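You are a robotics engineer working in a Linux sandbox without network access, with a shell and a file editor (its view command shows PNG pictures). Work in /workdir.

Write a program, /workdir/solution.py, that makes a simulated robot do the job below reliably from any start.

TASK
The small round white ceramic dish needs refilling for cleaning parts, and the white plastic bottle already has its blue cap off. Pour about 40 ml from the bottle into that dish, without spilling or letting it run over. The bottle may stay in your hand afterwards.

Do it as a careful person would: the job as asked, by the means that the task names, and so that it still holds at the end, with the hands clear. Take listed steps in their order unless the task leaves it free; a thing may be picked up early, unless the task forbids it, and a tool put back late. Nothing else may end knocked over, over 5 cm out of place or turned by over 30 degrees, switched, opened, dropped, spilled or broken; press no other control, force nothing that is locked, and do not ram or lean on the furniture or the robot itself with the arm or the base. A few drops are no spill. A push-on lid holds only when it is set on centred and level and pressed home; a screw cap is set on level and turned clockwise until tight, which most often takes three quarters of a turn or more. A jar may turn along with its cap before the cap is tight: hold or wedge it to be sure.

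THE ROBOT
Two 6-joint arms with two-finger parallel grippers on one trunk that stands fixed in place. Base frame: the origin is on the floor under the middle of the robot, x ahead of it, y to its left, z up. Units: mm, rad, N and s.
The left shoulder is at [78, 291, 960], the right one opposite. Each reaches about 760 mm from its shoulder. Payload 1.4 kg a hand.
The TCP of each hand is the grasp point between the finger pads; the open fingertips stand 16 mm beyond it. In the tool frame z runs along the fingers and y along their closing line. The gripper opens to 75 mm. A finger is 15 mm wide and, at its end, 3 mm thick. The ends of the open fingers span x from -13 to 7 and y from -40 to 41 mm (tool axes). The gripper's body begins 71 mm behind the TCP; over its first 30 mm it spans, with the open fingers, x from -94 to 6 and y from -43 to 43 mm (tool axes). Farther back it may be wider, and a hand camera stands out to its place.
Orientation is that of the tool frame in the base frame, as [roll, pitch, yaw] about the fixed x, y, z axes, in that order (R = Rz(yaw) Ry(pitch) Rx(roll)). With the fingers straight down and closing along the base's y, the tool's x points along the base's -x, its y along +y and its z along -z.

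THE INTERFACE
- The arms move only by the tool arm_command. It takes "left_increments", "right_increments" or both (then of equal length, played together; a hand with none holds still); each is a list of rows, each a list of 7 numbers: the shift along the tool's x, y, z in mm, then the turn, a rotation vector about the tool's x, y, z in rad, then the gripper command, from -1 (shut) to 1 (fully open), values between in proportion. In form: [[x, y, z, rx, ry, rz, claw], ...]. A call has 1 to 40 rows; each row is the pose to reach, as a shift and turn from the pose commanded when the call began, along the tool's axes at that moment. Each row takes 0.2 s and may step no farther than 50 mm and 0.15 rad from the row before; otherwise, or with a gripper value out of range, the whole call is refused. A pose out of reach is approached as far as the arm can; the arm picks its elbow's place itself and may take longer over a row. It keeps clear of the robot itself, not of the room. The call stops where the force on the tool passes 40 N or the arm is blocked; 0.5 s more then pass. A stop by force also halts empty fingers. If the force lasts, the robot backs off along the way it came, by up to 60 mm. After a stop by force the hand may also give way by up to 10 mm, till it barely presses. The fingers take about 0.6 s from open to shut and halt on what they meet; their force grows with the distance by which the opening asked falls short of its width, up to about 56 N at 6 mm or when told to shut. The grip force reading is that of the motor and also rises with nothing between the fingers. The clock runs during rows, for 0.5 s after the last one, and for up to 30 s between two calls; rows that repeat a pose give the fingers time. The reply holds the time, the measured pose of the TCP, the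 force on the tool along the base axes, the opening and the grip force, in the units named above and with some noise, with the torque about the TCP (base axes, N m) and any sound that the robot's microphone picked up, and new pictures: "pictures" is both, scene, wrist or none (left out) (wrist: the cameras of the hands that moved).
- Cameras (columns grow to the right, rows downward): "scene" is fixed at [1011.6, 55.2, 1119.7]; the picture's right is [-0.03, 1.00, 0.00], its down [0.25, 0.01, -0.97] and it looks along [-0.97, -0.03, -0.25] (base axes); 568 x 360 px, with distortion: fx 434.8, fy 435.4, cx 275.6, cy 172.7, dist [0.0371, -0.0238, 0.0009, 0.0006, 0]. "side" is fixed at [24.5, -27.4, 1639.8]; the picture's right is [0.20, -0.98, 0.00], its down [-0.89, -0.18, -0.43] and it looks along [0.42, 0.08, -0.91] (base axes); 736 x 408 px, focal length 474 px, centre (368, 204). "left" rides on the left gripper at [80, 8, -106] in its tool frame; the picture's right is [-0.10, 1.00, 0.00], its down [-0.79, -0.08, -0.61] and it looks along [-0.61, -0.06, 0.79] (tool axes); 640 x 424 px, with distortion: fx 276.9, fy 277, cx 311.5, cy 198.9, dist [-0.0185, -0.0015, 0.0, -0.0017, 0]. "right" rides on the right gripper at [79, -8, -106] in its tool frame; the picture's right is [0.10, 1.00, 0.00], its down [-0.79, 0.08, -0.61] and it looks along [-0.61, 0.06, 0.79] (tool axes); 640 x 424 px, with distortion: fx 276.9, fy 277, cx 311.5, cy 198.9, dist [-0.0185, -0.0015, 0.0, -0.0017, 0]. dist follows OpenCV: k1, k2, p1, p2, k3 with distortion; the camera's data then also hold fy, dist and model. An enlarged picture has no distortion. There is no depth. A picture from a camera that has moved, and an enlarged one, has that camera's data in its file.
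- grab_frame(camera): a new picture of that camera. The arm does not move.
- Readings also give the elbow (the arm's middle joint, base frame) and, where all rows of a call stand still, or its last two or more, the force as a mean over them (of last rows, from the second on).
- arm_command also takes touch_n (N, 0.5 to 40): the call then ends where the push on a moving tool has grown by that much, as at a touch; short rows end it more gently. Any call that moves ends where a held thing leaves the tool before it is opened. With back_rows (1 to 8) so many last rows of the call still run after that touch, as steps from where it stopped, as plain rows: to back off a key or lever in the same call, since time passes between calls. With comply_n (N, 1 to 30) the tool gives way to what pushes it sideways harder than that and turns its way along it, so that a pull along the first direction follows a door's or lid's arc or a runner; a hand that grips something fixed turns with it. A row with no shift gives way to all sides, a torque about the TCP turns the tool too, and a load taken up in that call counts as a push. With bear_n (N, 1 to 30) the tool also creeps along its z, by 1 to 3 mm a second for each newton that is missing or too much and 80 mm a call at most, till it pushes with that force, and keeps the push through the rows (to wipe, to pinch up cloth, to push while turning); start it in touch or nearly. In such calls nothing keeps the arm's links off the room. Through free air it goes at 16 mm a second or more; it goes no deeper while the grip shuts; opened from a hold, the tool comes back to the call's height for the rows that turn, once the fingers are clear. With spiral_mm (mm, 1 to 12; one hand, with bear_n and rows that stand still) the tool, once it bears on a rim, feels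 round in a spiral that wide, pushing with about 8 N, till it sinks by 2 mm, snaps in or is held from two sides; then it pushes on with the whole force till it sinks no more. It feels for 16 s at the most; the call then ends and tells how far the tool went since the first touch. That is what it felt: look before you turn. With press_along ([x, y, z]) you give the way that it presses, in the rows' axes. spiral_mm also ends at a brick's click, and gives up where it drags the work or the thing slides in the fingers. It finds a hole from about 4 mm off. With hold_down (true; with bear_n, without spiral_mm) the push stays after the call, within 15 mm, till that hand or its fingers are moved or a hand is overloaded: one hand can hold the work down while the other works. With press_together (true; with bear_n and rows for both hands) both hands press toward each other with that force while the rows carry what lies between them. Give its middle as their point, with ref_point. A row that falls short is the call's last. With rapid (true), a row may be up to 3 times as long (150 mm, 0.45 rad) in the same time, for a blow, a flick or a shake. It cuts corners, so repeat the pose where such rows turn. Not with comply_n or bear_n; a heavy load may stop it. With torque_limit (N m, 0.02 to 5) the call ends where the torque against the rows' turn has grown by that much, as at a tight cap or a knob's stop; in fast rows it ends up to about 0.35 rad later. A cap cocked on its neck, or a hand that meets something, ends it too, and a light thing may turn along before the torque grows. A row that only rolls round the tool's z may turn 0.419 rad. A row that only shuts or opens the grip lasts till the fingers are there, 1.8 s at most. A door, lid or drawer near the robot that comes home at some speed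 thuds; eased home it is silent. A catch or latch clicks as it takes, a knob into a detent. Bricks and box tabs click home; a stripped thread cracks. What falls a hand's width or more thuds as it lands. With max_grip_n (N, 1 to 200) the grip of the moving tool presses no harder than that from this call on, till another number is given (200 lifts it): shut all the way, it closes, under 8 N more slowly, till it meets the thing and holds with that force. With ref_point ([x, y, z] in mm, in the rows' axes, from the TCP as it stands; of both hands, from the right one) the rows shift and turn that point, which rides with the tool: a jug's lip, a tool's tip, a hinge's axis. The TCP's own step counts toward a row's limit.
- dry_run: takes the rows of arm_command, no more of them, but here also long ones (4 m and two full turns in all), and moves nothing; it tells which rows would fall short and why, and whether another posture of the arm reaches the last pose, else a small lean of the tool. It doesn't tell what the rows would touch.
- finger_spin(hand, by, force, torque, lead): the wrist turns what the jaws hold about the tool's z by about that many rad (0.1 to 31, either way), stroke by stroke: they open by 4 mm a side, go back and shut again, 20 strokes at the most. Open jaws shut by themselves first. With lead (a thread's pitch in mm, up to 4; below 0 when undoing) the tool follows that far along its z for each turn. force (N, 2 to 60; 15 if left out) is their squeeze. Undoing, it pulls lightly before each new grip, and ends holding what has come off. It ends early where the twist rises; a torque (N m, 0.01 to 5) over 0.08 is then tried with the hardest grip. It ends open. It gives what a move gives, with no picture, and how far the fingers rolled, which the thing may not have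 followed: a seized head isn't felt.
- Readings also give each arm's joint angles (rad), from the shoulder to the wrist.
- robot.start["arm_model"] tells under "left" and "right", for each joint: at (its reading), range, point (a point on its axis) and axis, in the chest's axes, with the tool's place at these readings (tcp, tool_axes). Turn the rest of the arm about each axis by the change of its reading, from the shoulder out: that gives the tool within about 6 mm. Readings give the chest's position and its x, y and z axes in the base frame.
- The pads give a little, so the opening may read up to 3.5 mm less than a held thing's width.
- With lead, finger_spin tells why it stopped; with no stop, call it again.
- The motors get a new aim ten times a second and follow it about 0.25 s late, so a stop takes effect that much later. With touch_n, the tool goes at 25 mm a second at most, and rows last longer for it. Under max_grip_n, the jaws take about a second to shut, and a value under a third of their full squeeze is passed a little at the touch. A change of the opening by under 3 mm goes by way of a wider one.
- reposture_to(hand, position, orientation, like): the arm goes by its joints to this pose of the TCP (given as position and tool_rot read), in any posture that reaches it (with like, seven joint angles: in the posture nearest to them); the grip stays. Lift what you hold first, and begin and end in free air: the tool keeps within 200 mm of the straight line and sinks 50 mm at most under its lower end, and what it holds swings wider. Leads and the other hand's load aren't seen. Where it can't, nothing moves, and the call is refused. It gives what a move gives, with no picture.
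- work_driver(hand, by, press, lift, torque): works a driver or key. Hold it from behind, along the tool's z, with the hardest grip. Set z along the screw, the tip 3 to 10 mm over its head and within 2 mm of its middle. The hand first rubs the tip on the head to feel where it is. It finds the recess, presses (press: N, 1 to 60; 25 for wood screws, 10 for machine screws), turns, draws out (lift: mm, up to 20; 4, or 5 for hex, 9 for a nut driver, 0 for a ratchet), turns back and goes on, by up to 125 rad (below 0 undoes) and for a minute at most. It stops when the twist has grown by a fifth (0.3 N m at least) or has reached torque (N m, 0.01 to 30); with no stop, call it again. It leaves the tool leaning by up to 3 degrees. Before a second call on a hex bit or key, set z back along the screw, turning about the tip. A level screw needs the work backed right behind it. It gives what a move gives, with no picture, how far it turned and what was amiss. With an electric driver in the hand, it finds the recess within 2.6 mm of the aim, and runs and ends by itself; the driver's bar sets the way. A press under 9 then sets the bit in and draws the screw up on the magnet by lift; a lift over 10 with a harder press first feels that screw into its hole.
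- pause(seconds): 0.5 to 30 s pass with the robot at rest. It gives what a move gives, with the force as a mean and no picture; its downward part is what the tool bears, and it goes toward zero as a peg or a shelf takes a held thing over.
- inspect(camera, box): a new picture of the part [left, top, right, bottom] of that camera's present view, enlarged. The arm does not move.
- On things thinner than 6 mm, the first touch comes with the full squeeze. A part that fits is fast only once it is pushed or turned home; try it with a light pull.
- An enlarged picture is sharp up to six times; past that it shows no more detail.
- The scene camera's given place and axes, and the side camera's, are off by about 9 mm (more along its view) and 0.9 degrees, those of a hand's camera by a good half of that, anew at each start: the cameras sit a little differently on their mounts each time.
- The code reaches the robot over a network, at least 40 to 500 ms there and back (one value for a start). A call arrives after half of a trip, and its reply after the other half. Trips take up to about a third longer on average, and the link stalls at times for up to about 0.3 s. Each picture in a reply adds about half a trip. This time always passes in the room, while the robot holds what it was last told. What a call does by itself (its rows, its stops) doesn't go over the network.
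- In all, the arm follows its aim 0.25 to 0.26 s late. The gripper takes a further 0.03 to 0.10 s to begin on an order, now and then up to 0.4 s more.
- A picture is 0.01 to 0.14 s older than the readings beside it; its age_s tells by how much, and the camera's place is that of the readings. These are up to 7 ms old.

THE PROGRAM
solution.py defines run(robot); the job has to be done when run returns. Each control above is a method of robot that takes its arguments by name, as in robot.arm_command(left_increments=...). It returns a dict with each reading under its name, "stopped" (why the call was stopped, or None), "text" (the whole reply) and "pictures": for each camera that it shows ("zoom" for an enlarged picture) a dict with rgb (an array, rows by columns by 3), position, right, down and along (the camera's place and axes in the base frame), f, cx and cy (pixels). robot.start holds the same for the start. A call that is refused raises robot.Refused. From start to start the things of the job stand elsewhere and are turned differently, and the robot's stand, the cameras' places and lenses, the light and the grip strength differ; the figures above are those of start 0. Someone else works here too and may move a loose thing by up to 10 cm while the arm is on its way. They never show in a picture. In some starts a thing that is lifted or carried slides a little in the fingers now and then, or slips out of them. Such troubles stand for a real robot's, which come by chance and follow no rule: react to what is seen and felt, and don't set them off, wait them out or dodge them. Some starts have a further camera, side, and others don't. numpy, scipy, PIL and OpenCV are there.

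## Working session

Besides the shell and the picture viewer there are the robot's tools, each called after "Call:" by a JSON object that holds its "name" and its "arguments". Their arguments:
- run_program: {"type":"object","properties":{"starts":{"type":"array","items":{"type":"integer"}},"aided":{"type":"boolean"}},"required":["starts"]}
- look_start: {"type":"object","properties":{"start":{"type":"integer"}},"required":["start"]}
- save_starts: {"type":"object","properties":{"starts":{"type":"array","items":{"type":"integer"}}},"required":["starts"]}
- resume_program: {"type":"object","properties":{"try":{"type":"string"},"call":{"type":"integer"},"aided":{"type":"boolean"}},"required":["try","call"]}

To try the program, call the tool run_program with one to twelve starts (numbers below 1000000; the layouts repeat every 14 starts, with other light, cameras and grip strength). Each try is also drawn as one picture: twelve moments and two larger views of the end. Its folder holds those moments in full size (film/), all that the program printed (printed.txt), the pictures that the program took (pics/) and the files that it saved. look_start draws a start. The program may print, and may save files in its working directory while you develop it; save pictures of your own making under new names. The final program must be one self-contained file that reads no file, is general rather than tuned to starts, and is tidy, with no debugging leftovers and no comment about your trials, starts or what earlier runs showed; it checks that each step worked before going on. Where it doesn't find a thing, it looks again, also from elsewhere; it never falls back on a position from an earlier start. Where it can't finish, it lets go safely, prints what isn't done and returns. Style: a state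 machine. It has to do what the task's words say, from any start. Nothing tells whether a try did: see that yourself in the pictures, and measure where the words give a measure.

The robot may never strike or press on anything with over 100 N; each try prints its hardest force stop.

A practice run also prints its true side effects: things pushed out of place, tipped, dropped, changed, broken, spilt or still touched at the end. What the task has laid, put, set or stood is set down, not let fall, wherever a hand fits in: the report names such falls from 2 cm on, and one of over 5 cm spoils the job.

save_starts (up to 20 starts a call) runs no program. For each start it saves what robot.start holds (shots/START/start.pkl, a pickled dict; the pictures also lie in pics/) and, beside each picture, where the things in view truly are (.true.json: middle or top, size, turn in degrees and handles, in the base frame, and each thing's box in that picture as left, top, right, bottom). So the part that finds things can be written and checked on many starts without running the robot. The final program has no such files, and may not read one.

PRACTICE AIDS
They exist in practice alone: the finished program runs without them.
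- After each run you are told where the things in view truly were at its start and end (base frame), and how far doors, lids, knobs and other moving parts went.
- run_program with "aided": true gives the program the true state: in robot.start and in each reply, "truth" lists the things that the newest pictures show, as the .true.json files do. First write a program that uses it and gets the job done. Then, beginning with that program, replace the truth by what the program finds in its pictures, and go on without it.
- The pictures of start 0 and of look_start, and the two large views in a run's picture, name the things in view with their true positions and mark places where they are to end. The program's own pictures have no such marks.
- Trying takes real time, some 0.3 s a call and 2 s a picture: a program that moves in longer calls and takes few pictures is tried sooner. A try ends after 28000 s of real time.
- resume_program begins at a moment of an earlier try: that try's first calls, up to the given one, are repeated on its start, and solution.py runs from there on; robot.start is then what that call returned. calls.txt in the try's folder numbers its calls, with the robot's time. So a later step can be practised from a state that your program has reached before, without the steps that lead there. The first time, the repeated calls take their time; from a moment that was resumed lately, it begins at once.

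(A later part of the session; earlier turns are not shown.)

Call:
{"name": "run_program", "arguments": {"starts": [1000,1001,1002,1003,1004,1005,500006,500007,500008,900009,900010,900011]}}

```text
start 1000: the program ran to its end; ended at 237 s after 117 calls; force stops 0; side effects: none; picture: runs/029_start1000/film.png
truly, at the start (base frame, mm): alcohol bottle middle [692.0, -28.0, 841.0], turned -62.0 degrees; cleaning dish middle [605.0, 30.0, 794.0], turned 166.0 degrees
truly, at the end (base frame, mm): alcohol bottle middle [644.0, -34.0, 893.0], turned -25.0 degrees; cleaning dish middle [605.0, 30.0, 794.0], turned 166.0 degrees; alcohol bottle cap middle [650.0, 220.0, 787.0], turned 90.0 degrees; orange right-turning propeller middle [861.0, -42.0, 783.0], turned -134.0 degrees; capacitor middle [871.0, -151.0, 790.0], turned -170.0 degrees; orange left-turning propeller middle [876.0, 100.0, 783.0], turned -171.0 degrees; battery lead middle [926.0, -211.0, 790.0]; green left-turning propeller middle [965.0, 9.0, 783.0], turned 152.0 degrees; battery lead middle [934.0, -211.0, 790.0]; purple flight battery middle [920.0, -295.0, 795.0], turned -92.0 degrees; white parts tray middle [1026.0, 224.0, 797.0], turned 92.0 degrees; green right-turning propeller middle [1047.0, -87.0, 783.0], turned 115.0 degrees; arm switch middle [1074.0, 21.0, 854.0], turned to -16.0 degrees (shut -16.0, open 16.0); transmitter model wheel middle [1077.0, 79.0, 847.0], turned to -0.0 degrees (shut 0.0, open 360.0)
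truly, parts that move: transmitter model wheel turns from 0 (shut) to 360 (open) degrees: -0 at the start, -0 to -0 on the way, -0 at the end; arm switch turns from -16 (shut) to 16 (open) degrees: -16 at the start, -16 to -16 on the way, -16 at the end
Trouble in step reach: the right arm stopped: out of reach.
Trouble in step reach: the right arm stopped: out of reach.
Done: the dish holds about 40 ml.

start 1001: the program ran to its end; ended at 135 s after 65 calls; force stops 0; side effects: none; picture: runs/029_start1001/film.png
truly, at the start (base frame, mm): alcohol bottle middle [395.0, 59.0, 841.0], turned 139.0 degrees; cleaning dish middle [460.0, -60.0, 794.0], turned 13.0 degrees; alcohol bottle cap middle [450.0, 170.0, 787.0], turned 90.0 degrees
truly, at the end (base frame, mm): alcohol bottle middle [376.0, -82.0, 879.0], turned 160.0 degrees; cleaning dish middle [460.0, -60.0, 794.0], turned 13.0 degrees; capacitor middle [671.0, -201.0, 790.0], turned -170.0 degrees; orange right-turning propeller middle [661.0, -92.0, 783.0], turned -134.0 degrees; alcohol bottle cap middle [450.0, 170.0, 787.0], turned 90.0 degrees; battery lead middle [726.0, -261.0, 790.0]; battery lead middle [734.0, -261.0, 790.0]; orange left-turning propeller middle [676.0, 50.0, 783.0], turned -171.0 degrees; battery charger plug middle [652.0, -510.0, 828.0], turned 90.0 degrees; battery charger cord middle [735.0, -488.0, 802.0]; beeper switch middle [868.0, 86.0, 854.0], turned to -16.0 degrees (shut -16.0, open 16.0)
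truly, parts that move: transmitter model wheel turns from 0 (shut) to 360 (open) degrees: -0 at the start, -0 to -0 on the way, -0 at the end; arm switch turns from -16 (shut) to 16 (open) degrees: -16 at the start, -16 to -16 on the way, -16 at the end; beeper switch turns from -16 (shut) to 16 (open) degrees: -16 at the start, -16 to -16 on the way, -16 at the end
Done: the dish holds about 39 ml.

start 1002: the program ran to its end; ended at 134 s after 64 calls; force stops 0; side effects: none; picture: runs/029_start1002/film.png
truly, at the start (base frame, mm): alcohol bottle middle [363.0, -67.0, 841.0], turned -128.0 degrees; cleaning dish middle [372.0, -213.0, 794.0], turned -55.0 degrees; alcohol bottle cap middle [400.0, 120.0, 787.0], turned 90.0 degrees; capacitor middle [621.0, -251.0, 790.0], turned -170.0 degrees; orange right-turning propeller middle [611.0, -142.0, 783.0], turned -134.0 degrees; spare battery connector middle [663.0, -253.0, 784.0], turned 131.0 degrees
truly, at the end (base frame, mm): alcohol bottle middle [443.0, -178.0, 885.0], turned -167.0 degrees; cleaning dish middle [372.0, -213.0, 794.0], turned -55.0 degrees; orange right-turning propeller middle [611.0, -142.0, 783.0], turned -134.0 degrees; capacitor middle [621.0, -251.0, 790.0], turned -170.0 degrees; spare battery connector middle [663.0, -253.0, 784.0], turned 131.0 degrees; purple battery plug middle [689.0, -251.0, 784.0], turned 96.0 degrees; battery lead middle [676.0, -311.0, 790.0]; orange left-turning propeller middle [626.0, 0.0, 783.0], turned -171.0 degrees; battery lead middle [683.0, -311.0, 790.0]; purple standoff middle [705.0, -254.0, 783.0], turned 90.0 degrees; purple flight battery middle [670.0, -395.0, 795.0], turned -92.0 degrees; battery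 charger plug middle [602.0, -560.0, 828.0], turned 90.0 degrees; green left-turning propeller middle [715.0, -92.0, 783.0], turned 152.0 degrees; alcohol bottle cap middle [400.0, 120.0, 787.0], turned 90.0 degrees; battery charger cord middle [685.0, -538.0, 802.0]; green right-turning propeller middle [797.0, -187.0, 783.0], turned 115.0 degrees
truly, parts that move: charger mode switch turns from -18 (shut) to 18 (open) degrees: -18 at the start, -18 to -18 on the way, -18 at the end; charger start key slides from 0 (shut) to 2 (open) mm: -0 at the start, -0 to -0 on the way, -0 at the end
Done: the dish holds about 40 ml.

start 1003: the program ran to its end; ended at 122 s after 67 calls; force stops 0; side effects: none; picture: runs/029_start1003/film.png
truly, at the start (base frame, mm): alcohol bottle middle [437.0, -72.0, 841.0], turned 93.0 degrees; cleaning dish middle [420.0, -224.0, 794.0], turned 159.0 degrees; alcohol bottle cap middle [400.0, 120.0, 787.0], turned 90.0 degrees; capacitor middle [621.0, -251.0, 790.0], turned -170.0 degrees; orange right-turning propeller middle [611.0, -142.0, 783.0], turned -134.0 degrees; spare battery connector middle [663.0, -253.0, 784.0], turned 131.0 degrees; orange left-turning propeller middle [626.0, 0.0, 783.0], turned -171.0 degrees; battery lead middle [676.0, -311.0, 790.0]; battery lead middle [684.0, -311.0, 790.0]
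truly, at the end (base frame, mm): alcohol bottle middle [355.0, -186.0, 877.0], turned 39.0 degrees; cleaning dish middle [420.0, -224.0, 794.0], turned 159.0 degrees; orange right-turning propeller middle [611.0, -142.0, 783.0], turned -134.0 degrees; orange left-turning propeller middle [626.0, 0.0, 783.0], turned -171.0 degrees; alcohol bottle cap middle [400.0, 120.0, 787.0], turned 90.0 degrees; green left-turning propeller middle [715.0, -91.0, 783.0], turned 152.0 degrees; battery lead middle [676.0, -311.0, 790.0]; transmitter model wheel middle [828.0, -21.0, 847.0], turned to -0.0 degrees (shut 0.0, open 360.0); purple flight battery middle [670.0, -395.0, 795.0], turned -92.0 degrees; green right-turning propeller middle [797.0, -187.0, 783.0], turned 115.0 degrees; white parts tray middle [776.0, 124.0, 797.0], turned 92.0 degrees; drone transmitter middle [844.0, -20.0, 799.0], turned 93.0 degrees; battery charger plug middle [602.0, -560.0, 828.0], turned 90.0 degrees
truly, parts that move: transmitter model wheel turns from 0 (shut) to 360 (open) degrees: -0 at the start, -0 to -0 on the way, -0 at the end; arm switch turns from -16 (shut) to 16 (open) degrees: -16 at the start, -16 to -16 on the way, -16 at the end; beeper switch turns from -16 (shut) to 16 (open) degrees: -16 at the start, -16 to -16 on the way, -16 at the end; roll stick turns from 0 (shut) to 22 (open) degrees: -0 at the start, -0 to -0 on the way, -0 at the end; yaw stick turns from 0 (shut) to 22 (open) degrees: -0 at the start, -0 to -0 on the way, -0 at the end
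Done: the dish holds about 40 ml.

start 1004: the program ran to its end; ended at 157 s after 75 calls; force stops 0; side effects: none; picture: runs/029_start1004/film.png
truly, at the start (base frame, mm): alcohol bottle middle [512.0, 82.0, 841.0], turned 130.0 degrees; cleaning dish middle [483.0, -110.0, 794.0], turned 115.0 degrees; alcohol bottle cap middle [450.0, 170.0, 787.0], turned 90.0 degrees; capacitor middle [671.0, -201.0, 790.0], turned -170.0 degrees; orange right-turning propeller middle [661.0, -92.0, 783.0], turned -134.0 degrees
truly, at the end (base frame, mm): alcohol bottle middle [531.0, -56.0, 895.0], turned 79.0 degrees; cleaning dish middle [483.0, -110.0, 794.0], turned 115.0 degrees; orange right-turning propeller middle [661.0, -92.0, 783.0], turned -134.0 degrees; capacitor middle [671.0, -201.0, 790.0], turned -170.0 degrees; orange left-turning propeller middle [676.0, 50.0, 783.0], turned -171.0 degrees; spare battery connector middle [713.0, -203.0, 784.0], turned 131.0 degrees; battery lead middle [726.0, -261.0, 790.0]; battery lead middle [733.0, -261.0, 790.0]; purple battery plug middle [739.0, -201.0, 784.0], turned 96.0 degrees; purple flight battery middle [720.0, -345.0, 795.0], turned -92.0 degrees; purple standoff middle [755.0, -204.0, 783.0], turned 90.0 degrees; alcohol bottle cap middle [450.0, 170.0, 787.0], turned 90.0 degrees; green left-turning propeller middle [765.0, -42.0, 783.0], turned 152.0 degrees; battery charger plug middle [652.0, -510.0, 828.0], turned 90.0 degrees; charger start key middle [820.0, -365.0, 828.0], slid to -0.0 (shut 0.0, open 2.0); arm switch middle [874.0, -30.0, 854.0], turned to -16.0 degrees (shut -16.0, open 16.0)
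truly, parts that move: charger start key slides from 0 (shut) to 2 (open) mm: -0 at the start, -0 to -0 on the way, -0 at the end; arm switch turns from -16 (shut) to 16 (open) degrees: -16 at the start, -16 to -16 on the way, -16 at the end
Done: the dish holds about 41 ml.

start 1005: the program ran to its end; ended at 132 s after 65 calls; force stops 0; side effects: none; picture: runs/029_start1005/film.png
truly, at the start (base frame, mm): alcohol bottle middle [474.0, 8.0, 841.0], turned 50.0 degrees; cleaning dish middle [477.0, -130.0, 794.0], turned -47.0 degrees; alcohol bottle cap middle [450.0, 120.0, 787.0], turned 90.0 degrees; orange right-turning propeller middle [661.0, -142.0, 783.0], turned -134.0 degrees
truly, at the end (base frame, mm): alcohol bottle middle [527.0, -77.0, 891.0], turned 6.0 degrees; cleaning dish middle [477.0, -130.0, 794.0], turned -47.0 degrees; capacitor middle [671.0, -251.0, 790.0], turned -170.0 degrees; orange right-turning propeller middle [661.0, -142.0, 783.0], turned -134.0 degrees; spare battery connector middle [713.0, -253.0, 784.0], turned 131.0 degrees; orange left-turning propeller middle [676.0, 0.0, 783.0], turned -171.0 degrees; battery lead middle [726.0, -311.0, 790.0]; purple battery plug middle [739.0, -251.0, 784.0], turned 96.0 degrees; battery lead middle [734.0, -311.0, 790.0]; purple standoff middle [755.0, -254.0, 783.0], turned 90.0 degrees; alcohol bottle cap middle [450.0, 120.0, 787.0], turned 90.0 degrees; purple flight battery middle [720.0, -395.0, 795.0], turned -92.0 degrees; green left-turning propeller middle [765.0, -91.0, 783.0], turned 152.0 degrees; green right-turning propeller middle [847.0, -187.0, 783.0], turned 115.0 degrees; battery checker middle [845.0, -318.0, 793.0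], turned 90.0 degrees; battery charger plug middle [652.0, -560.0, 828.0], turned 90.0 degrees
truly, parts that move: arm switch turns from -16 (shut) to 16 (open) degrees: -16 at the start, -16 to -16 on the way, -16 at the end
Done: the dish holds about 40 ml.

start 500006: the program ran to its end; ended at 133 s after 64 calls; force stops 0; side effects: none; picture: runs/029_start500006/film.png
truly, at the start (base frame, mm): alcohol bottle middle [512.0, 82.0, 841.0], turned 130.0 degrees; cleaning dish middle [483.0, -110.0, 794.0], turned 115.0 degrees; alcohol bottle cap middle [450.0, 170.0, 787.0], turned 90.0 degrees; capacitor middle [671.0, -201.0, 790.0], turned -170.0 degrees; orange right-turning propeller middle [661.0, -92.0, 783.0], turned -134.0 degrees
truly, at the end (base frame, mm): alcohol bottle middle [528.0, -52.0, 891.0], turned 83.0 degrees; cleaning dish middle [483.0, -110.0, 794.0], turned 115.0 degrees; capacitor middle [671.0, -201.0, 790.0], turned -170.0 degrees; orange right-turning propeller middle [661.0, -92.0, 783.0], turned -134.0 degrees; spare battery connector middle [713.0, -203.0, 784.0], turned 131.0 degrees; battery lead middle [726.0, -261.0, 790.0]; battery lead middle [733.0, -261.0, 790.0]; purple battery plug middle [739.0, -201.0, 784.0], turned 96.0 degrees; orange left-turning propeller middle [676.0, 50.0, 783.0], turned -171.0 degrees; purple standoff middle [755.0, -204.0, 783.0], turned 90.0 degrees; purple flight battery middle [720.0, -345.0, 795.0], turned -92.0 degrees; alcohol bottle cap middle [450.0, 170.0, 787.0], turned 90.0 degrees; green left-turning propeller middle [765.0, -42.0, 783.0], turned 152.0 degrees; battery checker middle [845.0, -268.0, 793.0], turned 90.0 degrees; battery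 charger plug middle [652.0, -510.0, 828.0], turned 90.0 degrees; green right-turning propeller middle [847.0, -137.0, 783.0], turned 115.0 degrees
truly, parts that move: charger start key slides from 0 (shut) to 2 (open) mm: -0 at the start, -0 to -0 on the way, -0 at the end
Done: the dish holds about 40 ml.

start 500007: the program ran to its end; ended at 212 s after 119 calls; force stops 0; side effects: none; picture: runs/029_start500007/film.png
truly, at the start (base frame, mm): alcohol bottle middle [474.0, 8.0, 841.0], turned 50.0 degrees; cleaning dish middle [477.0, -130.0, 794.0], turned -47.0 degrees; capacitor middle [671.0, -251.0, 790.0], turned -170.0 degrees; alcohol bottle cap middle [450.0, 120.0, 787.0], turned 90.0 degrees; orange right-turning propeller middle [661.0, -142.0, 783.0], turned -134.0 degrees
truly, at the end (base frame, mm): alcohol bottle middle [533.0, -83.0, 894.0], turned -10.0 degrees; cleaning dish middle [477.0, -130.0, 794.0], turned -47.0 degrees; orange right-turning propeller middle [661.0, -142.0, 783.0], turned -134.0 degrees; orange left-turning propeller middle [676.0, 0.0, 783.0], turned -171.0 degrees; capacitor middle [671.0, -251.0, 790.0], turned -170.0 degrees; alcohol bottle cap middle [450.0, 120.0, 787.0], turned 90.0 degrees; spare battery connector middle [713.0, -253.0, 784.0], turned 131.0 degrees; green left-turning propeller middle [765.0, -92.0, 783.0], turned 152.0 degrees; battery lead middle [726.0, -311.0, 790.0]; purple battery plug middle [739.0, -251.0, 784.0], turned 96.0 degrees; battery lead middle [733.0, -311.0, 790.0]; purple standoff middle [755.0, -254.0, 783.0], turned 90.0 degrees; purple flight battery middle [720.0, -395.0, 795.0], turned -92.0 degrees; arm switch middle [874.0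, -80.0, 854.0], turned to -16.0 degrees (shut -16.0, open 16.0); transmitter model wheel middle [878.0, -22.0, 847.0], turned to -0.0 degrees (shut 0.0, open 360.0); green right-turning propeller middle [847.0, -187.0, 783.0], turned 115.0 degrees
truly, parts that move: arm switch turns from -16 (shut) to 16 (open) degrees: -16 at the start, -16 to -16 on the way, -16 at the end; transmitter model wheel turns from 0 (shut) to 360 (open) degrees: -0 at the start, -0 to -0 on the way, -0 at the end
Trouble in step grasp: the left arm stopped: stopped in row 5 (left hand): the held thing left the tool; the commanded pose is now the measured one.
Trouble in step grasp: the bottle has slipped.
Done: the dish holds about 38 ml.

start 500008: the program ran to its end; ended at 143 s after 75 calls; force stops 0; side effects: none; picture: runs/029_start500008/film.png
truly, at the start (base frame, mm): alcohol bottle middle [444.0, -17.0, 841.0], turned -86.0 degrees; cleaning dish middle [457.0, -147.0, 794.0], turned -144.0 degrees; alcohol bottle cap middle [450.0, 170.0, 787.0], turned 90.0 degrees
truly, at the end (base frame, mm): alcohol bottle middle [377.0, -118.0, 893.0], turned -114.0 degrees; cleaning dish middle [457.0, -147.0, 794.0], turned -144.0 degrees; alcohol bottle cap middle [450.0, 170.0, 787.0], turned 90.0 degrees; orange left-turning propeller middle [676.0, 50.0, 783.0], turned -171.0 degrees; orange right-turning propeller middle [661.0, -92.0, 783.0], turned -134.0 degrees; capacitor middle [671.0, -201.0, 790.0], turned -170.0 degrees; green left-turning propeller middle [765.0, -42.0, 783.0], turned 152.0 degrees; spare battery connector middle [713.0, -203.0, 784.0], turned 131.0 degrees; purple battery plug middle [739.0, -201.0, 784.0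], turned 96.0 degrees; white parts tray middle [826.0, 174.0, 797.0], turned 92.0 degrees; battery lead middle [726.0, -261.0, 790.0]; purple standoff middle [755.0, -204.0, 783.0], turned 90.0 degrees; battery lead middle [733.0, -261.0, 790.0]; purple flight battery middle [720.0, -345.0, 795.0], turned -92.0 degrees; green right-turning propeller middle [847.0, -137.0, 783.0], turned 115.0 degrees; red screwdriver middle [801.0, 263.0, 792.0], turned 175.0 degrees
truly, parts that move: transmitter model wheel turns from 0 (shut) to 360 (open) degrees: -0 at the start, -0 to -0 on the way, -0 at the end; beeper switch turns from -16 (shut) to 16 (open) degrees: -16 at the start, -16 to -16 on the way, -16 at the end; arm switch turns from -16 (shut) to 16 (open) degrees: -16 at the start, -16 to -16 on the way, -16 at the end
Done: the dish holds about 42 ml.

start 900009: the program ran to its end; ended at 148 s after 77 calls; force stops 0; side effects: none; picture: runs/029_start900009/film.png
truly, at the start (base frame, mm): alcohol bottle middle [318.0, 108.0, 841.0], turned -60.0 degrees; cleaning dish middle [429.0, -127.0, 794.0], turned -127.0 degrees; alcohol bottle cap middle [400.0, 220.0, 787.0], turned 90.0 degrees; capacitor middle [621.0, -151.0, 790.0], turned -170.0 degrees; orange left-turning propeller middle [626.0, 100.0, 783.0], turned -171.0 degrees; orange right-turning propeller middle [611.0, -42.0, 783.0], turned -134.0 degrees; spare battery connector middle [663.0, -153.0, 784.0], turned 131.0 degrees
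truly, at the end (base frame, mm): alcohol bottle middle [352.0, -106.0, 887.0], turned -119.0 degrees; cleaning dish middle [429.0, -127.0, 794.0], turned -127.0 degrees; orange right-turning propeller middle [611.0, -42.0, 783.0], turned -134.0 degrees; orange left-turning propeller middle [626.0, 100.0, 783.0], turned -171.0 degrees; green left-turning propeller middle [715.0, 9.0, 783.0], turned 152.0 degrees; capacitor middle [621.0, -151.0, 790.0], turned -170.0 degrees; alcohol bottle cap middle [400.0, 220.0, 787.0], turned 90.0 degrees; spare battery connector middle [663.0, -153.0, 784.0], turned 131.0 degrees; purple battery plug middle [689.0, -151.0, 784.0], turned 96.0 degrees; purple standoff middle [705.0, -154.0, 783.0], turned 90.0 degrees; battery lead middle [676.0, -211.0, 790.0]; battery lead middle [684.0, -211.0, 790.0]; green right-turning propeller middle [797.0, -87.0, 783.0], turned 115.0 degrees; white parts tray middle [776.0, 224.0, 797.0], turned 92.0 degrees; drone transmitter middle [843.0, 80.0, 799.0], turned 93.0 degrees; purple flight battery middle [670.0, -295.0, 795.0], turned -92.0 degrees
truly, parts that move: transmitter model wheel turns from 0 (shut) to 360 (open) degrees: -0 at the start, -0 to -0 on the way, -0 at the end; beeper switch turns from -16 (shut) to 16 (open) degrees: -16 at the start, -16 to -16 on the way, -16 at the end
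Done: the dish holds about 39 ml.

start 900010: the program ran to its end; ended at 130 s after 80 calls; force stops 0; side effects: none; picture: runs/029_start900010/film.png
truly, at the start (base frame, mm): alcohol bottle middle [692.0, -28.0, 841.0], turned -62.0 degrees; cleaning dish middle [605.0, 30.0, 794.0], turned 166.0 degrees
truly, at the end (base frame, mm): alcohol bottle middle [638.0, -36.0, 891.0], turned -22.0 degrees; cleaning dish middle [605.0, 30.0, 794.0], turned 166.0 degrees; alcohol bottle cap middle [650.0, 220.0, 787.0], turned 90.0 degrees; orange right-turning propeller middle [861.0, -42.0, 783.0], turned -134.0 degrees; capacitor middle [871.0, -151.0, 790.0], turned -170.0 degrees; orange left-turning propeller middle [876.0, 100.0, 783.0], turned -171.0 degrees; spare battery connector middle [913.0, -153.0, 784.0], turned 131.0 degrees; purple battery plug middle [939.0, -150.0, 784.0], turned 96.0 degrees; battery lead middle [926.0, -211.0, 790.0]; purple standoff middle [955.0, -154.0, 783.0], turned 90.0 degrees; green left-turning propeller middle [965.0, 9.0, 783.0], turned 152.0 degrees; battery lead middle [934.0, -211.0, 790.0]; purple flight battery middle [920.0, -295.0, 795.0], turned -92.0 degrees; white parts tray middle [1026.0, 224.0, 797.0], turned 92.0 degrees; green right-turning propeller middle [1047.0, -87.0, 783.0], turned 115.0 degrees; arm switch middle [1074.0, 21.0, 854.0], turned to -16.0 degrees (shut -16.0, open 16.0)
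truly, parts that move: arm switch turns from -16 (shut) to 16 (open) degrees: -16 at the start, -16 to -16 on the way, -16 at the end
Trouble in step align: the left camera doesn't show the bottle where it should be.
Done: the dish holds about 37 ml.

start 900011: the program ran to its end; ended at 173 s after 96 calls; force stops 0; side effects: none; picture: runs/029_start900011/film.png
truly, at the start (base frame, mm): alcohol bottle middle [395.0, 59.0, 841.0], turned 139.0 degrees; cleaning dish middle [460.0, -60.0, 794.0], turned 13.0 degrees; alcohol bottle cap middle [450.0, 170.0, 787.0], turned 90.0 degrees; capacitor middle [671.0, -201.0, 790.0], turned -170.0 degrees
truly, at the end (base frame, mm): alcohol bottle middle [505.0, -4.0, 899.0], turned 85.0 degrees; cleaning dish middle [460.0, -60.0, 794.0], turned 13.0 degrees; capacitor middle [671.0, -201.0, 790.0], turned -170.0 degrees; orange right-turning propeller middle [661.0, -92.0, 783.0], turned -134.0 degrees; alcohol bottle cap middle [450.0, 170.0, 787.0], turned 90.0 degrees; orange left-turning propeller middle [676.0, 50.0, 783.0], turned -171.0 degrees; spare battery connector middle [713.0, -203.0, 784.0], turned 131.0 degrees; purple battery plug middle [739.0, -201.0, 784.0], turned 96.0 degrees; battery lead middle [726.0, -261.0, 790.0]; battery lead middle [733.0, -261.0, 790.0]; purple standoff middle [755.0, -204.0, 783.0], turned 90.0 degrees; purple flight battery middle [720.0, -345.0, 795.0], turned -92.0 degrees; green left-turning propeller middle [765.0, -42.0, 783.0], turned 152.0 degrees; green right-turning propeller middle [847.0, -137.0, 783.0], turned 115.0 degrees; battery checker middle [845.0, -268.0, 793.0], turned 90.0 degrees; charger start key middle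 [820.0, -365.0, 828.0], slid to -0.0 (shut 0.0, open 2.0)
truly, parts that move: charger start key slides from 0 (shut) to 2 (open) mm: -0 at the start, -0 to -0 on the way, -0 at the end
Trouble in step grasp: the bottle has slid in the fingers.
Done: the dish holds about 38 ml.
```

```bash
cd /workdir; ls; cmp solution.py final_a.py && echo same; ls runs | tail -15; wc -l solution.py
```

```text
__pycache__
build.sh
data
dev
final_a.py
mont.py
pics
runs
shots
solution.py
src
src_v1
src_v2
start0
same
027_start31
028_start41
028_start44
029_start1000
029_start1001
029_start1002
029_start1003
029_start1004
029_start1005
029_start500006
029_start500007
029_start500008
029_start900009
029_start900010
029_start900011
1101 solution.py
```

```bash
cd /workdir; sed -n 1,420p solution.py
```

```text
"""Pours about 40 ml from the open plastic bottle into the small ceramic dish.

One hand takes the bottle. The camera of the other hand watches from the side: it measures
where the bottle's lip is over the dish, how far the bottle is tilted, and how high the liquid
stands on the dish's inner wall. Lengths are in mm and angles in rad, in the base frame.

States: prepare, look, choose, watch, reach, grasp, carry, align, then pour and gauge in turns,
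and finish. Trouble in any of them leads to recover, and from there through set_down and
withdraw, as far as needed, to a new look or to a safe end.
"""
from collections import namedtuple
from contextlib import suppress
from itertools import product

import cv2
import numpy as np
from scipy.ndimage import gaussian_filter1d
from scipy.spatial.distance import cdist
from scipy.spatial.transform import Rotation

DEGREE = np.pi / 180
UP = np.array([0, 0, 1.0])
TABLE = 780                 # height of the bench
CLUTTER = 14                # height of the small things that lie on it
SLAB = 165, 865             # x and z of the front edge of the robot's chest, with a margin

Pose = namedtuple("Pose", "foot axis")              # of a round thing
Tool = namedtuple("Tool", "position rotation")      # of a hand's TCP
Body = namedtuple("Body", "centres radii")          # spheres that stand for a part of the robot


class Trouble(Exception):
    """A step didn't work."""


# ---------------------------------------------------------------- geometry

def norm(vectors):
    return np.linalg.norm(vectors, axis=-1)


def unit(vectors):
    return vectors / norm(vectors)[..., None]


def apply(rotations, vectors):
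    return (rotations @ np.asarray(vectors, float)[..., None])[..., 0]


def turn(axis, angle):
    """Rotation matrices about the axes; both may be arrays."""
    vectors = np.asarray(axis, float) * np.asarray(angle, float)[..., None]
    matrices = Rotation.from_rotvec(vectors.reshape(-1, 3)).as_matrix()
    return matrices.reshape(vectors.shape[:-1] + (3, 3))


def rotation_vector(matrices):
    return Rotation.from_matrix(matrices).as_rotvec()


def rotation_between(old, new):
    """The smallest rotation that takes one direction into another."""
    return turn(unit(old + new), np.pi) @ turn(old, np.pi)


def frame_of(axis):
    """A rotation matrix whose z is the axis."""
    side = unit(np.cross(axis, np.eye(3)[np.argmin(np.abs(axis))]))
    return np.column_stack([side, np.cross(axis, side), axis])


def bearing(vector):
    return np.arctan2(vector[..., 1], vector[..., 0])


def tilt_of(pose):
    return np.arccos(np.clip(pose.axis[2], -1, 1))


def pointing(azimuth, pitch):
    """Tool rotation with the fingers pitched below level, closing level, the camera below."""
    return turn(UP, azimuth) @ turn([0, 1, 0], np.pi / 2 + np.asarray(pitch))


def in_sight(eyes, points, body):
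    """Which points (p, 3) a body's spheres leave in sight of each of the eyes (n, 3)."""
    rays, spheres = points - eyes[:, None], body.centres - eyes[:, None]
    along = np.clip(unit(rays) @ spheres.swapaxes(1, 2), 0, norm(rays)[..., None])
    return (norm(spheres)[:, None] ** 2 - along ** 2 > body.radii ** 2).all(2)


def grid(*values):
    """All combinations of the values, as one flat array for each."""
    return [axis.ravel() for axis in np.meshgrid(*values)]


# ---------------------------------------------------------------- vision

class Shape:
    """A solid of revolution: (radius, height) points, of which the creases show as circles."""

    def __init__(self, name, profile, creases):
        self.name, self.creases = name, creases
        self.profile = np.array(profile, float)
        self.radius, self.height = self.profile.max(0)

    def middle(self, pose):
        return pose.foot + pose.axis * self.height / 2

    def placed(self, middle, axis):
        return Pose(middle - axis * self.height / 2, axis)

    def outline(self, pose, eye, step):
        """Points and tangents, about a step apart, of the edges that show from the eye."""
        frame = frame_of(pose.axis)
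        eye = (eye - pose.foot) @ frame
        r, h = self.profile.T
        dr, dh = np.diff(r), np.diff(h)
        grazing = (r[:-1] + dr * (eye[2] - h[:-1]) / np.maximum(dh, 1e-6)) / norm(eye[:2])
        limb = np.arccos(np.clip(grazing, -1, 1))

        def shares(length):
            count = round(length / step)
            return (np.arange(count) + .5) / max(count, 1)

        rows = []
        for i, side in product(range(1, len(dr)), (-1, 1)):
            low, high = sorted(limb[i - 1:i + 1])
            low = 0 if i in self.creases else low
            rows += [(r[i], side * (low + t * (high - low)), h[i], 0, 1, 0)
                     for t in shares((high - low) * r[i])]
            if 0 < limb[i] < np.pi:
                rows += [(r[i] + t * dr[i], side * limb[i], h[i] + t * dh[i], dr[i], 0, dh[i])
                         for t in shares(np.hypot(dr[i], dh[i]))]
        radius, angle, height, out, around, up = np.array(rows).T
        cos, sin = np.cos(angle + bearing(eye)), np.sin(angle + bearing(eye))
        points = np.column_stack([radius * cos, radius * sin, height])
        tangents = np.column_stack([out * cos - around * sin, out * sin + around * cos, up])
        rays = points[:, None] + unit(eye - points)[:, None] * np.arange(2, 70, 2)[:, None]
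        seen = (norm(rays[..., :2]) > np.interp(rays[..., 2], h, r, 0, 0) - .3).all(1)
        return pose.foot + points[seen] @ frame.T, unit(tangents[seen]) @ frame.T


DISH = Shape("dish", [(0, 3.7), (33.85, 3.7), (36.1, 28), (33, 28), (0, 28)], {2, 3})
BOTTLE = Shape("bottle", [(0, 0), (17.8, 0), (21.5, 2.2), (22.25, 4.7), (22.25, 84.5), (21.1, 90),
                          (12, 105), (13.8, 106.4), (13.8, 108.4), (11, 110), (11, 122.6),
                          (0, 122.6)], {7, 10})
MOUTH_RADIUS, NECK_HEIGHT = 11, 105     # of the bottle
DISH_FLOOR = 3.6                        # height of the dish's inner floor
ML_PER_MM = 3.15                        # of the level over that floor


class Fingers(Shape):
    """The edges of a hand's open fingers as its own camera sees them; the foot is the TCP."""

    EDGE = np.array([(-31, 0, -18), (-16.5, 0, 3.2), (-8, 0, 12.6), (-3.5, 0, 14.6), (7, 0, 14.5),
                     (6, 2.5, 16), (4, 5.5, 7), (4, 8, -6), (4, 12, -16), (4, 19, -32)])

    def __init__(self, rotation, opening):
        super().__init__("fingers", [(opening / 2, 0)], ())
        self.rotation = rotation

    def outline(self, pose, eye, step):
        lengths = np.append(0, np.cumsum(norm(np.diff(self.EDGE, axis=0))))
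        marks = np.arange(0, lengths[-1], step / 2)
        line = np.column_stack([np.interp(marks, lengths, column) for column in self.EDGE.T])
        points = (line[1:] + line[:-1]) / 2 + [0, self.radius, 0]
        tangents = unit(np.diff(line, axis=0))
        frame = rotation_between(self.rotation[:, 2], pose.axis) @ self.rotation
        return (pose.foot + np.vstack([points, points * [1, -1, 1]]) @ frame.T,
                np.vstack([tangents, tangents * [1, -1, 1]]) @ frame.T)


class Picture:
    """An undistorted picture, with its camera turned and shifted by a correction."""

    def __init__(self, data, turned, shifted):
        axes = Rotation.from_matrix([data["right"], data["down"], data["along"]]).as_matrix()
        self.axes = turned @ axes
        self.eye = data["position"] + shifted @ self.axes
        self.f = data["f"]
        lens = np.array([[self.f, 0, data["cx"]], [0, self.f, data["cy"]], [0, 0, 1]])
        self.matrix = lens @ np.column_stack([self.axes, -self.axes @ self.eye])
        rgb = np.asarray(data["rgb"])
        self.size = np.array(rgb.shape[1::-1])
        if data.get("dist") is not None:
            maps = cv2.initUndistortRectifyMap(lens, np.asarray(data["dist"], float), None, lens,
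                                               rgb.shape[1::-1], cv2.CV_32FC1)
            rgb = cv2.remap(rgb, *maps, cv2.INTER_LINEAR, borderMode=cv2.BORDER_REPLICATE)
        self.rgb = rgb.astype(np.float32)
        self.edge_fields = {}

    def project(self, points):
        local = cv2.transform(np.reshape(points, (-1, 1, 3)), self.matrix).reshape(np.shape(points))
        return local[..., :2] / np.maximum(local[..., 2:], 1)

    def mm_per_pixel(self, point):
        return max((point - self.eye) @ self.axes[2], 1) / self.f

    def inside(self, pixels):
        return ((pixels > 2) & (pixels < self.size - 3)).all(-1)

    def normals(self, points, tangents):
        way = unit(self.project(points + tangents * .1) - self.project(points))
        return way[..., ::-1] * [1, -1]

    def edges(self, blur):
        """Each pixel's edge direction as a vector at twice its angle, up to 1 long."""
        if blur not in self.edge_fields:
            soft = cv2.GaussianBlur(self.rgb, (0, 0), blur)
            gx, gy = (cv2.Sobel(soft, -1, *order) * blur / 8 for order in ((1, 0), (0, 1)))
            xx, yy, xy = (gx * gx).mean(2), (gy * gy).mean(2), (gx * gy).mean(2)
            self.edge_fields[blur] = np.dstack([xx - yy, 2 * xy]) / (xx + yy + 6)[..., None]
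        return self.edge_fields[blur]

    def support(self, pixels, normals, blur):
        """How well the edges at pixels (m, n, 2) agree with the normals (n, 2), from -1 to 1."""
        field = sample(self.edges(blur), pixels)
        nx, ny = normals.T.astype(np.float32)
        return field[..., 0] * (nx * nx - ny * ny) + field[..., 1] * 2 * nx * ny


def sample(image, pixels):
    return cv2.remap(image, pixels.astype(np.float32), None, cv2.INTER_LINEAR)


def search(picture, shape):
    """The likeliest places on the bench where the shape stands, the best first."""
    tile = np.column_stack(grid(np.arange(-20, 20, 2.5), np.arange(-20, 20, 2.5), [0]))
    found = []
    for foot in np.column_stack(grid(np.arange(200, 860, 40), np.arange(-480, 481, 40), [TABLE])):
        pose = Pose(foot * 1.0, UP)
        if picture.inside(picture.project(shape.middle(pose))):
            points, tangents = shape.outline(pose, picture.eye, 5)
            pixels = picture.project(points + tile[:, None])
            score = picture.support(pixels, picture.normals(points, tangents), 1).mean(1)
            found.append((score.max(), foot + tile[score.argmax()]))
    best = []
    for _, foot in sorted(found, key=lambda entry: -entry[0]):
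        if len(best) < 3 and all(norm(foot - pose.foot) > 45 for pose in best):
            best.append(Pose(foot, UP))
    return best


class Sketch:
    """A shape's outline in a picture, and how it moves with five small changes of the pose:
    two shifts across the line of sight, one along it, and two leans. All five are scaled so
    that a change of 1 moves the outline by about 1 mm."""

    def __init__(self, picture, shape, pose, step):
        self.shape, self.pose, self.middle = shape, pose, shape.middle(pose)
        self.mm = picture.mm_per_pixel(self.middle)
        self.points, tangents = shape.outline(pose, picture.eye, step)
        self.normals = picture.normals(self.points, tangents)
        self.size = max(shape.radius, shape.height / 2)
        sight = self.middle - picture.eye
        self.slides = np.vstack([frame_of(unit(sight)).T[:2], sight / self.size])
        self.hinges = frame_of(pose.axis).T[:2] / self.size
        self.moves = np.concatenate([np.repeat(self.slides[:, None], len(self.points), 1),
                                     np.cross(self.hinges[:, None], self.points - self.middle)])

    def moved(self, changes):
        return self.points.astype(np.float32) + np.tensordot(
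            changes.astype(np.float32), self.moves.astype(np.float32), 1)

    def changed(self, change):
        return self.shape.placed(self.middle + change[:3] @ self.slides,
                                 turn(change[3:] @ self.hinges, 1) @ self.pose.axis)


def locate(picture, shape, guess, reach, lean, depth):
    """The best match within a reach (mm), a lean (rad) and a share of the distance of a guess.
    Many random poses climb on their own, on ever finer edges, and the worse ones drop out."""
    rng = np.random.default_rng(0)
    sketch = Sketch(picture, shape, guess, 4)
    spread = np.array([reach, reach, *sketch.size * np.array([depth, lean, lean])])

    def rate(trials, grain):
        blur = max(1, round(grain / sketch.mm))
        batches = np.array_split(trials.reshape(-1, 5), trials.size // 2500)
        match = [picture.support(picture.project(sketch.moved(batch)), sketch.normals, blur).mean(1)
                 for batch in batches]
        return np.hstack(match).reshape(trials.shape[:-1]) - .015 * norm(trials / (spread + 1)) ** 2

    coarsest = min(1.8, .6 + reach / 12)
    seeds = rng.uniform(-spread, spread, (int(8000 + 12 * reach ** 2), 5))
    scores = rate(seeds, coarsest)
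    for grain, keep in zip(np.geomspace(coarsest, .3, 7), (300, 200, 100, 50, 25, 12, 6)):
        seeds = seeds[np.argsort(-scores)[:keep]]
        trials = seeds + rng.normal(0, grain * .6, (4000 // keep, keep, 5))
        trials[0] = seeds
        rated = rate(trials, grain)
        seeds, scores = trials[rated.argmax(0), np.arange(keep)], rated.max(0)
    return sketch.changed(seeds[scores.argmax()])


def fit(picture, shape, pose):
    """Refines a pose on the edges. Returns it with the share of the outline that matches."""
    for reach in (1.5, 1, .8, .8):
        sketch = Sketch(picture, shape, pose, 1.5)
        pixels = picture.project(sketch.points)
        nudged = picture.project(sketch.points + sketch.moves / 100)
        jacobian = ((nudged - pixels) * sketch.normals).sum(2).T * 100
        miss, strength = nearest_edges(picture, pixels, sketch.normals, max(1.5, reach / sketch.mm))
        change = np.zeros(5)
        for _ in range(8):
            weight = strength / (1 + ((miss - jacobian @ change) / max(.6, .2 / sketch.mm)) ** 2)
            normal = jacobian.T @ (jacobian * weight[:, None]) + np.eye(5) / 2
            change = np.linalg.solve(normal, jacobian.T @ (weight * miss))
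        pose = sketch.changed(change)
    matched = (strength > .3) & (np.abs(miss - jacobian @ change) < max(1, .4 / sketch.mm))
    return pose, matched.mean() / max(picture.inside(pixels).mean(), .85)


def nearest_edges(picture, pixels, normals, reach):
    """For each pixel, how far along its normal the nearest edge lies, and that edge's strength."""
    offsets = np.arange(-np.ceil(2 * reach) - 3, np.ceil(2 * reach) + 3.1, .5)
    lines = pixels + offsets[:, None, None] * normals
    along = normals[:, ::-1] * [1, -1]
    colour = np.mean([sample(picture.rgb, lines + along * k) for k in range(-2, 3)], 0)
    slope = 2 * np.sqrt((gaussian_filter1d(colour, 2, axis=0, order=1) ** 2).mean(2))
    before, here, after = slope[:-2], slope[1:-1], slope[2:]
    peak = (here >= before) & (here > after) & picture.inside(lines[1:-1])
    strength = peak * here / (here + 3) * picture.support(lines[1:-1], normals, 1).clip(0) ** .5
    miss = offsets[1:-1, None] + peak * (after - before) / (8 * here - 4 * (before + after) + 1e-6)
    nearness = np.exp(-.5 * (offsets[1:-1, None] / reach) ** 2)
    best = (strength * nearness).argmax(0), np.arange(len(normals))
    return miss[best], strength[best]


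def volume_in(picture, dish):
    """The ml in the dish, from the blue-green line that the liquid draws on the far inner wall.
    None if no such line shows."""
    frame = frame_of(dish.axis)
    angles = bearing((dish.foot - picture.eye) @ frame) + np.linspace(-1.2, 1.2, 300)
    heights = np.arange(DISH.height - 1, DISH_FLOOR, -.1)[:, None]
    radii = 33 - .09 * (DISH.height - heights)
    wall = np.dstack(np.broadcast_arrays(radii * np.cos(angles), radii * np.sin(angles), heights))
    colour = np.log(sample(picture.rgb, picture.project(dish.foot + wall @ frame.T)) + 10)
    rise = np.median(gaussian_filter1d(colour @ [-1, .5, .5], 4, axis=0, order=1), axis=1)
    if rise.max() < .002:
        return None
    return (heights[rise.argmax(), 0] - DISH_FLOOR) * ML_PER_MM


# ---------------------------------------------------------------- cameras

Sighting = namedtuple("Sighting", "pose quality picture")


def stood_up(sighting):
    """The turn of the camera that makes a thing stand upright, and where its foot is then."""
    fix, eye = rotation_between(sighting.pose.axis, UP), sighting.picture.eye
    return fix, eye + fix @ (sighting.pose.foot - eye)


class Camera:
    """One of the robot's cameras, with what is known of the error in its given place."""

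    def __init__(self, robot, name):
        self.robot, self.name = robot, name
        self.mount = np.zeros(3)
        self.unlevel()

    def unlevel(self):
        self.turned, self.shifted = np.eye(3), self.mount

    def level(self, sighting):
        """Corrects a resting camera so that a thing stands upright on the bench; gives its pose."""
        axes, (fix, foot) = sighting.picture.axes, stood_up(sighting)
        self.turned = axes @ fix.T @ axes.T
        self.shifted = axes @ fix.T @ (self.mount @ axes + UP * (TABLE - foot[2]))
        return Pose(np.append(foot[:2], TABLE), UP)

    def calibrate(self, tool, opening):
        """Finds how a hand's camera sits on its mount, from where it sees the fingers."""
        view, fingers = self.view(), Fingers(tool.rotation, opening)
        guess = Pose(tool.position, tool.rotation[:, 2])
        pose, quality = fit(view, fingers, locate(view, fingers, guess, 11, .01, .13))
        if quality > .6:
            self.mount = self.mount + view.axes @ (tool.position - pose.foot)
            self.unlevel()

    def view(self):
        reply = self.robot.grab_frame(camera=self.name)
        return Picture(reply["pictures"][self.name], self.turned, self.shifted)

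    def close_up(self, view, shape, pose):
        """An enlarged picture of a thing, unless it nearly fills the view."""
        pixels = view.project(shape.outline(pose, view.eye, 5)[0])
        low, high = pixels.min(0), pixels.max(0)
        extent = high - low + 28 / view.mm_per_pixel(shape.middle(pose))
        size = view.size * max((extent / view.size).max(), 1 / 6)
        if size[0] > .7 * view.size[0]:
            return view
        corner = np.clip((low + high - size) / 2, 0, view.size - size)
        box = [int(edge) for edge in (*corner, *corner + size)]
        reply = self.robot.inspect(camera=self.name, box=box)
        return Picture(reply["pictures"]["zoom"], self.turned, self.shifted)

    def measure(self, shape, guess, reach, lean, view=None):
        """Looks for a thing within a reach (mm) and a lean (rad) of a guess. A wide search is
        refined in an enlarged picture, both at the distance found and at the one guessed."""
        view = view or self.view()
        if view.inside(view.project(shape.outline(guess, view.eye, 2)[0])).sum() < 30:
            return Sighting(guess, 0, view)
        distance = norm(shape.middle(guess) - view.eye)
        depth = .01 + .7 * reach / distance
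        searches = [(guess, reach, lean, depth)]
        if reach > 10:
            rough = locate(view, shape, *searches[0])
            on_ray = view.eye + unit(shape.middle(rough) - view.eye) * distance
            searches = [(rough, 5, .06, .12), (shape.placed(on_ray, guess.axis), 9, lean, depth)]
            guess = rough
        picture = self.close_up(view, shape, guess)
        best = Sighting(*fit(picture, shape, guess), picture)
        for terms in searches:
            other = Sighting(*fit(picture, shape, locate(picture, shape, *terms)), picture)
            if other.quality > best.quality + .03:
                best = other
```

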